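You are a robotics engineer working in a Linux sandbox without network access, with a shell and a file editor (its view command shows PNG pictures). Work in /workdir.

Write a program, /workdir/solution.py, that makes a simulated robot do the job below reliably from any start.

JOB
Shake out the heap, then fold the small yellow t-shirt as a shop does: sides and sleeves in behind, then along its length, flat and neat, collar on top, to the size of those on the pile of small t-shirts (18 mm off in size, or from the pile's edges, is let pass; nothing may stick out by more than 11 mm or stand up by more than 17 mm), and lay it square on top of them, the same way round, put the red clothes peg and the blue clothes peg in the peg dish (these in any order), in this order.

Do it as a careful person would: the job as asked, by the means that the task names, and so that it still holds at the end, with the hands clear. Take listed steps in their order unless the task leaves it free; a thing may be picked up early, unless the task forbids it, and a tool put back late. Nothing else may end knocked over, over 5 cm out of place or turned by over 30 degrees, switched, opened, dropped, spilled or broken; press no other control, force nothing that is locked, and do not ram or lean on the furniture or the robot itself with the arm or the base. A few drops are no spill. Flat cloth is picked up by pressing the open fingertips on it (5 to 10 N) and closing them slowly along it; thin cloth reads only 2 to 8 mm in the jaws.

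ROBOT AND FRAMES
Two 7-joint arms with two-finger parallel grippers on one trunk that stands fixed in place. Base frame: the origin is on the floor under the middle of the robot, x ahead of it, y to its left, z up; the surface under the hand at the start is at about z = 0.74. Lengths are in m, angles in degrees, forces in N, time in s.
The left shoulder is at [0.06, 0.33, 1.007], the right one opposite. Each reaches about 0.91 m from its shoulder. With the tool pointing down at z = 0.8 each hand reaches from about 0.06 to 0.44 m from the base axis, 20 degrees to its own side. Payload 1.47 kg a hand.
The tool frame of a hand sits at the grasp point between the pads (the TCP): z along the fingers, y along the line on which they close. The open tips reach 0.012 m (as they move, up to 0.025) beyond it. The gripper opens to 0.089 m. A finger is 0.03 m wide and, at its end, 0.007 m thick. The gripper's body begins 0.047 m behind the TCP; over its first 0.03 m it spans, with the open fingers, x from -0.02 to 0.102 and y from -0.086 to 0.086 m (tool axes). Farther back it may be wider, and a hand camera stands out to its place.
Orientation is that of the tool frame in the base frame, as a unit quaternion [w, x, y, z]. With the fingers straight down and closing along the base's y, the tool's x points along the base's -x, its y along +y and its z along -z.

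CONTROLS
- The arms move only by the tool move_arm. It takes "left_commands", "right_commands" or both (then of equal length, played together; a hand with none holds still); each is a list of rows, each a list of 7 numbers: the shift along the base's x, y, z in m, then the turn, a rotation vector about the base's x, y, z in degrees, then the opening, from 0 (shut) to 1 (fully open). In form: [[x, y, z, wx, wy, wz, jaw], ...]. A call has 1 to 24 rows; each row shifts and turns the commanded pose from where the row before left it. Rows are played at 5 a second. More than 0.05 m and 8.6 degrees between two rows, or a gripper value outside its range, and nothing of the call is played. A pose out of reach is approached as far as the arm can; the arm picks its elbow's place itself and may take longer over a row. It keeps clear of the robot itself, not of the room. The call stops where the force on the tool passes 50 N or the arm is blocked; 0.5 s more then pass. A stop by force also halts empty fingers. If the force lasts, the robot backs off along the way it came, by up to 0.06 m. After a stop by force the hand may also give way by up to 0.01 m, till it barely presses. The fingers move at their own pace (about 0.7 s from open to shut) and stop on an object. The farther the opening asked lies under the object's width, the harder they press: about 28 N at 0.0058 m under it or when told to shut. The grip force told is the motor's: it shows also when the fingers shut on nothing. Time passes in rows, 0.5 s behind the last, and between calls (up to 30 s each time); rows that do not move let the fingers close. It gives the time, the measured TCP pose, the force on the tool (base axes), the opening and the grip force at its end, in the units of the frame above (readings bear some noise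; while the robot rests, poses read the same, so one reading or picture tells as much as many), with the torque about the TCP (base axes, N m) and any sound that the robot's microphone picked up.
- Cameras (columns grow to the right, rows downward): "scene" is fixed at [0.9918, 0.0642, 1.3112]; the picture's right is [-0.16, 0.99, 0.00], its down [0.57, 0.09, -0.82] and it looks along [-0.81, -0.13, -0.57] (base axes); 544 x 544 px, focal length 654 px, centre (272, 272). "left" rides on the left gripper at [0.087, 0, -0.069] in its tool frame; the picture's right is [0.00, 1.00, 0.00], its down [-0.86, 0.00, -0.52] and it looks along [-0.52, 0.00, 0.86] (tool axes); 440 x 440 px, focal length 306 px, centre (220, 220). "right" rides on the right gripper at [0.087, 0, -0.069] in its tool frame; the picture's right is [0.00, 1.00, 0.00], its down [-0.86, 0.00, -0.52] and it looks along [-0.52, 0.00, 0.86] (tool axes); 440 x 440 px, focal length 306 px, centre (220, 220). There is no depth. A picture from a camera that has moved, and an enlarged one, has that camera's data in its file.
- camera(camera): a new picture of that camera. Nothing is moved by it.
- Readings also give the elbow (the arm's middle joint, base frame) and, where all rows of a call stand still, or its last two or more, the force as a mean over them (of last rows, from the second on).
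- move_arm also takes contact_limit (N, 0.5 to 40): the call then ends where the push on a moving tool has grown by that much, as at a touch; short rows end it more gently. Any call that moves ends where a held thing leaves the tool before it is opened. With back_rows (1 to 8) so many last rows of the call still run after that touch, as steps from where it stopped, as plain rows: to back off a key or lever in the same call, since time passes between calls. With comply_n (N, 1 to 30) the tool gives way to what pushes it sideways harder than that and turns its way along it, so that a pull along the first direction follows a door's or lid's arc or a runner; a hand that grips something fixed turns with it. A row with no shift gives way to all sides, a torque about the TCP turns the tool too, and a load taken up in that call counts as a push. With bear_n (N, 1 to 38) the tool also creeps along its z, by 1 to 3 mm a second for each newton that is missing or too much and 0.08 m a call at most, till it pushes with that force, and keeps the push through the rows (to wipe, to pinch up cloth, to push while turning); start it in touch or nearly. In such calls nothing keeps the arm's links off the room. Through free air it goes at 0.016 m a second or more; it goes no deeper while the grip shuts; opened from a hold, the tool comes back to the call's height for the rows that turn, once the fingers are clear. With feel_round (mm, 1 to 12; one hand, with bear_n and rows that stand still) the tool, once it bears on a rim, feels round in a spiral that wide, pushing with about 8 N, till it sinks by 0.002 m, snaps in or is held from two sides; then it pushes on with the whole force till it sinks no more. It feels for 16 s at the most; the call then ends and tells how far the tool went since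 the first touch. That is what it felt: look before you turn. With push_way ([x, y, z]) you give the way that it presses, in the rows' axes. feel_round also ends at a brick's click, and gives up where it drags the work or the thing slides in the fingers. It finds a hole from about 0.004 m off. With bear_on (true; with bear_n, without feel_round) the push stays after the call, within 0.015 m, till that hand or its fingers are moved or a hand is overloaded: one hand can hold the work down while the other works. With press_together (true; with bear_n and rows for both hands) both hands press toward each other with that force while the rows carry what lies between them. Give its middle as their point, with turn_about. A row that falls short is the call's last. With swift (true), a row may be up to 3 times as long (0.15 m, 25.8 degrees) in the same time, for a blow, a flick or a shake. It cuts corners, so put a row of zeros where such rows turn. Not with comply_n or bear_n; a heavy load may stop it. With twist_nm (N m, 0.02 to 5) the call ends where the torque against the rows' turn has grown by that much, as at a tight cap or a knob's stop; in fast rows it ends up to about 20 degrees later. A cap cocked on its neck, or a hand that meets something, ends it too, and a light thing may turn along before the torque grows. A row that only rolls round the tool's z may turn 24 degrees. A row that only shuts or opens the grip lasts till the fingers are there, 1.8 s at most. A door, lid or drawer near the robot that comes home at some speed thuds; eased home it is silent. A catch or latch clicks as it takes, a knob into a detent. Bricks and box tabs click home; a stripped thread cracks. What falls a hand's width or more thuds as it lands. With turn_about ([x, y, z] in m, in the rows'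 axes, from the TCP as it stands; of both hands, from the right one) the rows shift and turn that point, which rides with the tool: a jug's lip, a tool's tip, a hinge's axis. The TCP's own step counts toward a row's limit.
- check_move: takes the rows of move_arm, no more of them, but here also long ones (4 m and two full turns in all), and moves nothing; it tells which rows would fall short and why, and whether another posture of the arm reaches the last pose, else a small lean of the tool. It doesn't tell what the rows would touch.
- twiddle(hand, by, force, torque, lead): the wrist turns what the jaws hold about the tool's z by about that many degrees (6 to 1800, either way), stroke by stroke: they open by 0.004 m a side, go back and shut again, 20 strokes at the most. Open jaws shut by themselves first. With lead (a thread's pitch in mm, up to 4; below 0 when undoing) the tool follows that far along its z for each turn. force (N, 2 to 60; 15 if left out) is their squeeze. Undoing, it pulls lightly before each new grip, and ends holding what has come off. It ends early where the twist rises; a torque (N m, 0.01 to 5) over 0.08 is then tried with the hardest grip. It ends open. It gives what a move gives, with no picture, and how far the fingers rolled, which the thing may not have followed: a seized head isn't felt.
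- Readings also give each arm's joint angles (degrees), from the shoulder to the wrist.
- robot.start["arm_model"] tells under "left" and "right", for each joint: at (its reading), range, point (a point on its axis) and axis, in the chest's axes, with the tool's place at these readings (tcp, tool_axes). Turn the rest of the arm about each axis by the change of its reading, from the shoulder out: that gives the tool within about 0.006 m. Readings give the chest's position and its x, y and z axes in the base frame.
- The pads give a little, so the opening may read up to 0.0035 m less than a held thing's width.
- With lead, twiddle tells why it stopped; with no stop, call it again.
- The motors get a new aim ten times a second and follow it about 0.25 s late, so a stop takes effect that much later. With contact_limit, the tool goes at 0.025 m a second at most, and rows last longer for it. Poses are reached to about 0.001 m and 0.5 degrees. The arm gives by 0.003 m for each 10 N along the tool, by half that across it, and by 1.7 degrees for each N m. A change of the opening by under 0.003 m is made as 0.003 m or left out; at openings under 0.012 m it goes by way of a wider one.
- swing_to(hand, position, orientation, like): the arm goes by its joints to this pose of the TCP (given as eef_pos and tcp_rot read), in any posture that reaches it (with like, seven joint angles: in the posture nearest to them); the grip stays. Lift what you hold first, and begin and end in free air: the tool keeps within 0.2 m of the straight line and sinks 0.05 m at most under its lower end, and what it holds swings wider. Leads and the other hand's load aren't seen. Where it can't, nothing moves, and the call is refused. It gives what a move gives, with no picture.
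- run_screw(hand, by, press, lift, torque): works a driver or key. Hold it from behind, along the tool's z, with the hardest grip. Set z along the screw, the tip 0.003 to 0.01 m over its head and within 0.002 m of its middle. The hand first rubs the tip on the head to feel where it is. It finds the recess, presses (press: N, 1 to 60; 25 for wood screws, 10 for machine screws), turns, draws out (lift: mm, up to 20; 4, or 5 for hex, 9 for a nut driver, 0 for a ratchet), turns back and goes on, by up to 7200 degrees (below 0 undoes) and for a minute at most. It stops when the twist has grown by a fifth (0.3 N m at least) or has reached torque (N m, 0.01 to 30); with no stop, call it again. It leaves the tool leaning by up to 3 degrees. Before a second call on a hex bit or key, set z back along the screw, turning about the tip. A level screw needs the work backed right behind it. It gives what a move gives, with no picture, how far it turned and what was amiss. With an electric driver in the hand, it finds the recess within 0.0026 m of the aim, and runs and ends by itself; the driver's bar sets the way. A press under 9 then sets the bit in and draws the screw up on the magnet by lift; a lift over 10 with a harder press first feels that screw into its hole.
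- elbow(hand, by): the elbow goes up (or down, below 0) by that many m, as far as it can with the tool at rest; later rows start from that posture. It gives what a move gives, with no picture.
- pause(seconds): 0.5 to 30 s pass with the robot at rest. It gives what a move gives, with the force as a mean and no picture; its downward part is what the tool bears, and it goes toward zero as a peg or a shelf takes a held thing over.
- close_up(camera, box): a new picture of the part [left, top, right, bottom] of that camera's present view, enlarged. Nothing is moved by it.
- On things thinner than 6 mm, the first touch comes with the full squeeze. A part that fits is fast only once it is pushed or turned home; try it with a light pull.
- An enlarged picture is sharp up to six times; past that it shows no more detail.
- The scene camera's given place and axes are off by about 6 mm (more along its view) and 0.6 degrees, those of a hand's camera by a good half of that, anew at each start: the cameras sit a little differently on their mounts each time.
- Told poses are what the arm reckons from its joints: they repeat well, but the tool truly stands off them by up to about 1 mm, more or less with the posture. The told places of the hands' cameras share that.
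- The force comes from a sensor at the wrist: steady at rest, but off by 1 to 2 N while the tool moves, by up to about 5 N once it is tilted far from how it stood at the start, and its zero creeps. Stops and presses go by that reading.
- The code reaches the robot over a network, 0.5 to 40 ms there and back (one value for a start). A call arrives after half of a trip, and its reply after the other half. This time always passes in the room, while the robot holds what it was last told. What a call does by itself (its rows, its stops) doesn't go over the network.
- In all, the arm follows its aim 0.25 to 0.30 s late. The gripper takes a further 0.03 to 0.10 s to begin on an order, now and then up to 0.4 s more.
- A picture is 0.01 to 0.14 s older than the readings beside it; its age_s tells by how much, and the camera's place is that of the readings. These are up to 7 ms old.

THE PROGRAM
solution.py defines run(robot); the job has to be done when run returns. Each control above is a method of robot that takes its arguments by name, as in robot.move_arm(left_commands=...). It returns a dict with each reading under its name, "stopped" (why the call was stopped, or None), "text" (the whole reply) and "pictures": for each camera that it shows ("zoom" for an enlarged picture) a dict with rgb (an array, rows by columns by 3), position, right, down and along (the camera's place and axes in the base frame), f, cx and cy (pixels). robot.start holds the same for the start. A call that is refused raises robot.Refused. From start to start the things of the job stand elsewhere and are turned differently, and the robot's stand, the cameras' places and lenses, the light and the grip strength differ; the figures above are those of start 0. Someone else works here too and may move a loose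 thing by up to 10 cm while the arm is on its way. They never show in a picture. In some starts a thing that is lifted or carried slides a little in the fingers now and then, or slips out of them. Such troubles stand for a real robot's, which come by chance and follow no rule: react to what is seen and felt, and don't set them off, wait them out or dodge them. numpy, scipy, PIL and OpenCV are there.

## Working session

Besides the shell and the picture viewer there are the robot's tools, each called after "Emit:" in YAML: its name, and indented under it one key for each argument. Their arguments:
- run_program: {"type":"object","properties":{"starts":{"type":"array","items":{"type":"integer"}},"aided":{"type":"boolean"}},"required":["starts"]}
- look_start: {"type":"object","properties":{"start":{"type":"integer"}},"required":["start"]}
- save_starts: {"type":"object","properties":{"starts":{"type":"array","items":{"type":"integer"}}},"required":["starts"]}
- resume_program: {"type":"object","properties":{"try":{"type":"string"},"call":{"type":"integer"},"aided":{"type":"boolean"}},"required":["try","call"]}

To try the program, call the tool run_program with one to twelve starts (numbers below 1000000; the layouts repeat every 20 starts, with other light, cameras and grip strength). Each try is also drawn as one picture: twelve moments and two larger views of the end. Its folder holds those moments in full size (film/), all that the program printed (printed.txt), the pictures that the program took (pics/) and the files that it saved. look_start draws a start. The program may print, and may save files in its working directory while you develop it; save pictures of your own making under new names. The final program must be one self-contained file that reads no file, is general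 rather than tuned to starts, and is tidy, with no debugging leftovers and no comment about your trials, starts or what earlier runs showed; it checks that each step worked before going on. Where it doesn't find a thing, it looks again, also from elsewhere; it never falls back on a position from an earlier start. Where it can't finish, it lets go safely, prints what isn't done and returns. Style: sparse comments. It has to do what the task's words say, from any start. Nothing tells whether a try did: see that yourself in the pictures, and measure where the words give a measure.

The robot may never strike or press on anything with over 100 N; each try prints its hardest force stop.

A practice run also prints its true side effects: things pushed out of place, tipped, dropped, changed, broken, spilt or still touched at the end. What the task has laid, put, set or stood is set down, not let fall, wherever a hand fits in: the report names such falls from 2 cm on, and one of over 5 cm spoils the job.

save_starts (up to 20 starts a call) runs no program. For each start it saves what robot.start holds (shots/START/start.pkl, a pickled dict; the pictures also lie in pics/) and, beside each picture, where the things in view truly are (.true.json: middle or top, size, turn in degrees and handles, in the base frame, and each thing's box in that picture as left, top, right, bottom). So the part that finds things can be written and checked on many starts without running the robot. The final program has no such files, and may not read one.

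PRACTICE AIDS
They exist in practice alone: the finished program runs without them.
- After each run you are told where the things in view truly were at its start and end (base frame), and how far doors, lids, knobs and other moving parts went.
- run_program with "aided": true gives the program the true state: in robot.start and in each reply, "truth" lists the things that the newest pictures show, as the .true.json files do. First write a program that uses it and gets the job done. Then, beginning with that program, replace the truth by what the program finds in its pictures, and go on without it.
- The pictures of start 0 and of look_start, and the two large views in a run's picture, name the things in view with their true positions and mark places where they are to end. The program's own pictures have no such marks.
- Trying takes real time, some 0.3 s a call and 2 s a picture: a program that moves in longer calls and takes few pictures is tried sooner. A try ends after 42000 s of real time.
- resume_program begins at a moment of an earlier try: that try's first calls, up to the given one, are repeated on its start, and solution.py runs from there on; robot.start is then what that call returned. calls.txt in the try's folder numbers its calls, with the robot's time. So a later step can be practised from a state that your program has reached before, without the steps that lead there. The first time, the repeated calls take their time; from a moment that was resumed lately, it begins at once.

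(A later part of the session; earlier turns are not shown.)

Emit:
run_program:
  starts: [400,401,402,403,405,407,408,410,411,413,414,417]
  aided: true

```text
start 400: the program ran to its end; ended at 411 s after 239 calls; force stops 0; side effects: none; picture: runs/022_start400/film.png
truly, at the start (base frame, m): small yellow t-shirt middle [0.487, -0.196, 0.776], its own corners (two of the hem, then the upper outer ends) [[0.404, -0.187, 0.742], [0.495, -0.17, 0.742], [0.505, -0.298, 0.741], [0.43, -0.123, 0.741]], the middle of its top edge [0.583, -0.26, 0.742], 17% lying open; red clothes peg middle [0.326, 0.133, 0.745], turned -81.0 degrees; peg dish top [0.506, 0.143, 0.744], turned -83.0 degrees; blue clothes peg middle [0.399, 0.149, 0.745], turned -88.0 degrees; peg dish middle [0.506, 0.143, 0.754], turned -83.0 degrees; small linen hamper middle [0.757, 0.176, 0.785], turned -62.0 degrees
truly, at the end (base frame, m): small yellow t-shirt middle [0.643, -0.249, 0.755], its own corners (two of the hem, then the upper outer ends) [[0.722, -0.37, 0.741], [0.661, -0.281, 0.742], [0.413, -0.048, 0.755], [0.775, -0.368, 0.741]], the middle of its top edge [0.612, -0.181, 0.753], 32% lying open; red clothes peg middle [0.505, 0.131, 0.749], turned -174.0 degrees; peg dish top [0.507, 0.146, 0.744], turned -83.0 degrees; blue clothes peg middle [0.502, 0.163, 0.749], turned -172.0 degrees
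Not done: the t-shirt would not lie flat

start 401: the program ran to its end; ended at 375 s after 222 calls; force stops 0; side effects: none; picture: runs/022_start401/film.png
truly, at the start (base frame, m): small yellow t-shirt middle [0.543, -0.314, 0.776], its own corners (two of the hem, then the upper outer ends) [[0.626, -0.323, 0.742], [0.534, -0.34, 0.742], [0.525, -0.213, 0.741], [0.6, -0.388, 0.741]], the middle of its top edge [0.447, -0.251, 0.742], 17% lying open; red clothes peg middle [0.386, 0.056, 0.745], turned -100.0 degrees; peg dish top [0.534, 0.08, 0.744], turned 175.0 degrees; blue clothes peg middle [0.436, 0.038, 0.745], turned -97.0 degrees; peg dish middle [0.534, 0.08, 0.754], turned 175.0 degrees; small linen hamper middle [0.748, 0.118, 0.785], turned -59.0 degrees
truly, at the end (base frame, m): small yellow t-shirt middle [0.555, -0.347, 0.745], its own corners (two of the hem, then the upper outer ends) [[0.329, -0.183, 0.742], [0.584, -0.046, 0.753], [0.532, -0.409, 0.752], [0.409, -0.553, 0.748]], the middle of its top edge [0.671, -0.544, 0.742], 75% lying open; red clothes peg middle [0.55, 0.076, 0.749], turned -92.0 degrees; peg dish top [0.535, 0.081, 0.744], turned 174.0 degrees; blue clothes peg middle [0.523, 0.077, 0.749], turned -95.0 degrees
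Not done: the t-shirt would not lie flat

start 402: the program ran to its end; ended at 354 s after 220 calls; force stops 0; side effects: none; picture: runs/022_start402/film.png
truly, at the start (base frame, m): small yellow t-shirt middle [0.437, -0.296, 0.776], its own corners (two of the hem, then the upper outer ends) [[0.354, -0.287, 0.742], [0.445, -0.27, 0.742], [0.455, -0.398, 0.741], [0.38, -0.223, 0.741]], the middle of its top edge [0.533, -0.36, 0.742], 17% lying open; red clothes peg middle [0.264, 0.023, 0.745], turned -83.0 degrees; peg dish top [0.474, 0.031, 0.744], turned -93.0 degrees; blue clothes peg middle [0.327, 0.051, 0.745], turned -86.0 degrees; peg dish middle [0.474, 0.031, 0.754], turned -93.0 degrees; small folded green t-shirt middle [0.421, -0.639, 0.771], turned -100.0 degrees; small folded blue t-shirt middle [0.418, -0.654, 0.75], turned -102.0 degrees
truly, at the end (base frame, m): small yellow t-shirt middle [0.403, -0.632, 0.797], its own corners (two of the hem, then the upper outer ends) [[0.542, -0.597, 0.791], [0.5, -0.727, 0.802], [0.399, -0.678, 0.795], [0.462, -0.575, 0.797]], the middle of its top edge [0.51, -0.673, 0.797], 26% lying open; red clothes peg middle [0.471, 0.019, 0.749], turned 177.0 degrees; peg dish top [0.478, 0.033, 0.744], turned -94.0 degrees; blue clothes peg middle [0.471, 0.046, 0.749], turned 176.0 degrees; small folded green t-shirt middle [0.412, -0.635, 0.771], turned -104.0 degrees; small folded blue t-shirt middle [0.409, -0.643, 0.75], turned -105.0 degrees; red patch lead middle [0.556, -0.85, 0.743]
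Done.

start 403: the program ran to its end; ended at 346 s after 211 calls; force stops 0; side effects: none; picture: runs/022_start403/film.png
truly, at the start (base frame, m): small yellow t-shirt middle [0.593, -0.314, 0.776], its own corners (two of the hem, then the upper outer ends) [[0.676, -0.323, 0.742], [0.584, -0.34, 0.742], [0.575, -0.213, 0.741], [0.65, -0.388, 0.741]], the middle of its top edge [0.497, -0.251, 0.742], 17% lying open; red clothes peg middle [0.408, 0.014, 0.745], turned -105.0 degrees; peg dish top [0.625, 0.014, 0.744], turned -65.0 degrees; blue clothes peg middle [0.489, 0.016, 0.745], turned -105.0 degrees; peg dish middle [0.625, 0.014, 0.754], turned -65.0 degrees
truly, at the end (base frame, m): small yellow t-shirt middle [0.62, -0.244, 0.747], its own corners (two of the hem, then the upper outer ends) [[0.365, -0.381, 0.742], [0.373, -0.144, 0.758], [0.754, -0.145, 0.741], [0.742, -0.385, 0.741]], the middle of its top edge [0.836, -0.229, 0.742], 72% lying open; red clothes peg middle [0.632, -0.002, 0.749], turned -155.0 degrees; peg dish top [0.626, 0.013, 0.744], turned -65.0 degrees; blue clothes peg middle [0.618, 0.022, 0.749], turned -155.0 degrees
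truly, parts that move: catalogue drawer g slides from 0 (shut) to 264 (open) mm: 0 at the start, 0 to 0 on the way, 0 at the end; catalogue drawer k slides from 0 (shut) to 264 (open) mm: 0 at the start, 0 to 0 on the way, 0 at the end
Not done: the t-shirt would not lie flat

start 405: the program ran to its end; ended at 514 s after 299 calls; force stops 5, the hardest at 73 N; side effects: small pile was pushed out of place; picture: runs/022_start405/film.png
truly, at the start (base frame, m): small yellow t-shirt middle [0.643, -0.314, 0.776], its own corners (two of the hem, then the upper outer ends) [[0.726, -0.323, 0.742], [0.634, -0.34, 0.742], [0.625, -0.213, 0.741], [0.7, -0.388, 0.741]], the middle of its top edge [0.547, -0.251, 0.742], 17% lying open; red clothes peg middle [0.467, 0.004, 0.745], turned -74.0 degrees; peg dish top [0.692, 0.014, 0.744], turned 162.0 degrees; blue clothes peg middle [0.521, 0.035, 0.745], turned -94.0 degrees
truly, at the end (base frame, m): small yellow t-shirt middle [0.532, -0.446, 0.795], its own corners (two of the hem, then the upper outer ends) [[0.615, -0.381, 0.795], [0.661, -0.508, 0.783], [0.602, -0.475, 0.797], [0.573, -0.37, 0.801]], the middle of its top edge [0.639, -0.437, 0.793], 26% lying open; red clothes peg middle [0.725, 0.01, 0.749], turned -106.0 degrees; peg dish top [0.709, 0.017, 0.744], turned 165.0 degrees; blue clothes peg middle [0.698, 0.018, 0.749], turned -106.0 degrees
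Not done: the pile was not found; the pile was not found

start 407: the program ran to its end; ended at 378 s after 219 calls; force stops 0; side effects: none; picture: runs/022_start407/film.png
truly, at the start (base frame, m): small yellow t-shirt middle [0.487, -0.296, 0.776], its own corners (two of the hem, then the upper outer ends) [[0.404, -0.287, 0.742], [0.495, -0.27, 0.742], [0.505, -0.398, 0.741], [0.43, -0.223, 0.741]], the middle of its top edge [0.583, -0.36, 0.742], 17% lying open; red clothes peg middle [0.327, 0.02, 0.745], turned -88.0 degrees; peg dish top [0.526, 0.069, 0.744], turned -171.0 degrees; blue clothes peg middle [0.382, 0.03, 0.745], turned -77.0 degrees; peg dish middle [0.526, 0.069, 0.754], turned -171.0 degrees
truly, at the end (base frame, m): small yellow t-shirt middle [0.608, -0.273, 0.755], its own corners (two of the hem, then the upper outer ends) [[0.597, -0.232, 0.751], [0.423, -0.108, 0.755], [0.643, -0.28, 0.741], [0.728, -0.407, 0.748]], the middle of its top edge [0.695, -0.424, 0.742], 38% lying open; red clothes peg middle [0.542, 0.071, 0.749], turned -81.0 degrees; peg dish top [0.528, 0.069, 0.744], turned -171.0 degrees; blue clothes peg middle [0.516, 0.068, 0.749], turned -82.0 degrees
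truly, parts that move: catalogue drawer p slides from 0 (shut) to 264 (open) mm: 0 at the start, 0 to 0 on the way, 0 at the end
Not done: the t-shirt would not lie flat

start 408: the program ran to its end; ended at 352 s after 218 calls; force stops 5, the hardest at 74 N; side effects: small pile was pushed out of place; picture: runs/022_start408/film.png
truly, at the start (base frame, m): small yellow t-shirt middle [0.493, -0.264, 0.776], its own corners (two of the hem, then the upper outer ends) [[0.576, -0.273, 0.742], [0.484, -0.29, 0.742], [0.475, -0.163, 0.741], [0.55, -0.338, 0.741]], the middle of its top edge [0.397, -0.201, 0.742], 17% lying open; red clothes peg middle [0.339, 0.095, 0.745], turned -96.0 degrees; peg dish top [0.492, 0.05, 0.744], turned -77.0 degrees; blue clothes peg middle [0.384, 0.099, 0.745], turned -92.0 degrees; peg dish middle [0.492, 0.05, 0.754], turned -77.0 degrees
truly, at the end (base frame, m): small yellow t-shirt middle [0.462, -0.474, 0.795], its own corners (two of the hem, then the upper outer ends) [[0.51, -0.336, 0.775], [0.594, -0.543, 0.771], [0.488, -0.528, 0.797], [0.487, -0.39, 0.793]], the middle of its top edge [0.568, -0.473, 0.787], 29% lying open; red clothes peg middle [0.495, 0.035, 0.749], turned -166.0 degrees; peg dish top [0.492, 0.05, 0.744], turned -77.0 degrees; blue clothes peg middle [0.489, 0.062, 0.749], turned -166.0 degrees
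Not done: the pile was not found; the pile was not found

start 410: the program ran to its end; ended at 433 s after 253 calls; force stops 0; side effects: none; picture: runs/022_start410/film.png
truly, at the start (base frame, m): small yellow t-shirt middle [0.543, -0.214, 0.776], its own corners (two of the hem, then the upper outer ends) [[0.626, -0.223, 0.742], [0.535, -0.24, 0.742], [0.525, -0.113, 0.741], [0.6, -0.288, 0.741]], the middle of its top edge [0.447, -0.15, 0.742], 17% lying open; red clothes peg middle [0.36, 0.113, 0.745], turned -95.0 degrees; peg dish top [0.534, 0.117, 0.744], turned -103.0 degrees; blue clothes peg middle [0.426, 0.128, 0.745], turned -95.0 degrees; peg dish middle [0.534, 0.117, 0.754], turned -103.0 degrees
truly, at the end (base frame, m): small yellow t-shirt middle [0.65, -0.269, 0.75], its own corners (two of the hem, then the upper outer ends) [[0.654, -0.511, 0.742], [0.576, -0.432, 0.759], [0.53, -0.049, 0.747], [0.671, -0.388, 0.744]], the middle of its top edge [0.645, -0.103, 0.742], 37% lying open; red clothes peg middle [0.529, 0.101, 0.749], turned 169.0 degrees; peg dish top [0.534, 0.117, 0.744], turned -103.0 degrees; blue clothes peg middle [0.532, 0.128, 0.749], turned 167.0 degrees
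Not done: the t-shirt would not lie flat

start 411: the program ran to its end; ended at 387 s after 218 calls; force stops 0; side effects: none; picture: runs/022_start411/film.png
truly, at the start (base frame, m): small yellow t-shirt middle [0.643, -0.314, 0.776], its own corners (two of the hem, then the upper outer ends) [[0.726, -0.323, 0.742], [0.634, -0.34, 0.742], [0.625, -0.213, 0.741], [0.7, -0.388, 0.741]], the middle of its top edge [0.547, -0.251, 0.742], 17% lying open; red clothes peg middle [0.464, 0.012, 0.745], turned -99.0 degrees; peg dish top [0.628, 0.033, 0.744], turned -127.0 degrees; blue clothes peg middle [0.519, 0.031, 0.745], turned -71.0 degrees; peg dish middle [0.628, 0.033, 0.754], turned -127.0 degrees
truly, at the end (base frame, m): small yellow t-shirt middle [0.652, -0.238, 0.747], its own corners (two of the hem, then the upper outer ends) [[0.418, -0.369, 0.742], [0.407, -0.13, 0.769], [0.788, -0.155, 0.763], [0.791, -0.361, 0.741]], the middle of its top edge [0.867, -0.222, 0.742], 70% lying open; red clothes peg middle [0.62, 0.02, 0.749], turned 147.0 degrees; peg dish top [0.631, 0.032, 0.744], turned -125.0 degrees; blue clothes peg middle [0.636, 0.043, 0.749], turned 145.0 degrees
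truly, parts that move: catalogue drawer k slides from 0 (shut) to 264 (open) mm: 0 at the start, 0 to 0 on the way, 0 at the end; catalogue drawer o slides from 0 (shut) to 264 (open) mm: 0 at the start, 0 to 0 on the way, 0 at the end
Not done: the t-shirt would not lie flat

start 413: the program ran to its end; ended at 448 s after 265 calls; force stops 0; side effects: none; picture: runs/022_start413/film.png
truly, at the start (base frame, m): small yellow t-shirt middle [0.443, -0.314, 0.776], its own corners (two of the hem, then the upper outer ends) [[0.526, -0.323, 0.742], [0.434, -0.34, 0.742], [0.425, -0.213, 0.741], [0.5, -0.388, 0.741]], the middle of its top edge [0.347, -0.251, 0.742], 17% lying open; red clothes peg middle [0.258, 0.057, 0.745], turned -111.0 degrees; peg dish top [0.445, 0.044, 0.744], turned -105.0 degrees; blue clothes peg middle [0.352, 0.038, 0.745], turned -92.0 degrees; peg dish middle [0.445, 0.044, 0.754], turned -105.0 degrees; small linen hamper middle [0.696, 0.065, 0.785], turned -77.0 degrees
truly, at the end (base frame, m): small yellow t-shirt middle [0.602, -0.323, 0.747], its own corners (two of the hem, then the upper outer ends) [[0.362, -0.438, 0.742], [0.396, -0.12, 0.747], [0.747, -0.167, 0.741], [0.7, -0.484, 0.741]], the middle of its top edge [0.811, -0.351, 0.742], 82% lying open; red clothes peg middle [0.439, 0.025, 0.749], turned 168.0 degrees; peg dish top [0.446, 0.042, 0.744], turned -105.0 degrees; blue clothes peg middle [0.446, 0.051, 0.749], turned 165.0 degrees
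truly, parts that move: catalogue drawer l slides from 0 (shut) to 264 (open) mm: 0 at the start, 0 to 0 on the way, 0 at the end; catalogue drawer p slides from 0 (shut) to 264 (open) mm: 0 at the start, 0 to 0 on the way, 0 at the end
Not done: the t-shirt would not lie flat

start 414: the program ran to its end; ended at 426 s after 257 calls; force stops 0; side effects: none; picture: runs/022_start414/film.png
truly, at the start (base frame, m): small yellow t-shirt middle [0.493, -0.214, 0.776], its own corners (two of the hem, then the upper outer ends) [[0.576, -0.223, 0.742], [0.484, -0.24, 0.742], [0.475, -0.113, 0.741], [0.55, -0.288, 0.741]], the middle of its top edge [0.397, -0.151, 0.742], 17% lying open; red clothes peg middle [0.326, 0.117, 0.745], turned -76.0 degrees; peg dish top [0.461, 0.207, 0.744], turned 91.0 degrees; blue clothes peg middle [0.373, 0.154, 0.745], turned -88.0 degrees; peg dish middle [0.461, 0.207, 0.754], turned 91.0 degrees; small linen hamper middle [0.745, 0.188, 0.785], turned -117.0 degrees
truly, at the end (base frame, m): small yellow t-shirt middle [0.588, -0.226, 0.757], its own corners (two of the hem, then the upper outer ends) [[0.608, -0.178, 0.773], [0.388, -0.034, 0.767], [0.549, -0.214, 0.741], [0.746, -0.248, 0.741]], the middle of its top edge [0.665, -0.364, 0.743], 36% lying open; red clothes peg middle [0.464, 0.195, 0.749], turned -176.0 degrees; peg dish top [0.463, 0.209, 0.744], turned 91.0 degrees; blue clothes peg middle [0.461, 0.224, 0.749], turned -178.0 degrees
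Not done: the t-shirt would not lie flat

start 417: the program ran to its end; ended at 373 s after 221 calls; force stops 0; side effects: none; picture: runs/022_start417/film.png
truly, at the start (base frame, m): small yellow t-shirt middle [0.437, -0.196, 0.776], its own corners (two of the hem, then the upper outer ends) [[0.354, -0.187, 0.742], [0.445, -0.17, 0.742], [0.455, -0.298, 0.741], [0.38, -0.123, 0.741]], the middle of its top edge [0.533, -0.26, 0.742], 17% lying open; red clothes peg middle [0.286, 0.111, 0.745], turned -90.0 degrees; peg dish top [0.486, 0.14, 0.744], turned -115.0 degrees; blue clothes peg middle [0.32, 0.121, 0.745], turned -93.0 degrees; peg dish middle [0.486, 0.14, 0.754], turned -115.0 degrees; small linen hamper middle [0.701, 0.149, 0.785], turned -71.0 degrees
truly, at the end (base frame, m): small yellow t-shirt middle [0.576, -0.316, 0.75], its own corners (two of the hem, then the upper outer ends) [[0.502, -0.267, 0.742], [0.618, -0.019, 0.744], [0.33, -0.266, 0.749], [0.75, -0.493, 0.744]], the middle of its top edge [0.504, -0.473, 0.786], 63% lying open; red clothes peg middle [0.476, 0.126, 0.749], turned 157.0 degrees; peg dish top [0.486, 0.14, 0.744], turned -115.0 degrees; blue clothes peg middle [0.485, 0.151, 0.749], turned 153.0 degrees
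Not done: the t-shirt would not lie flat
```

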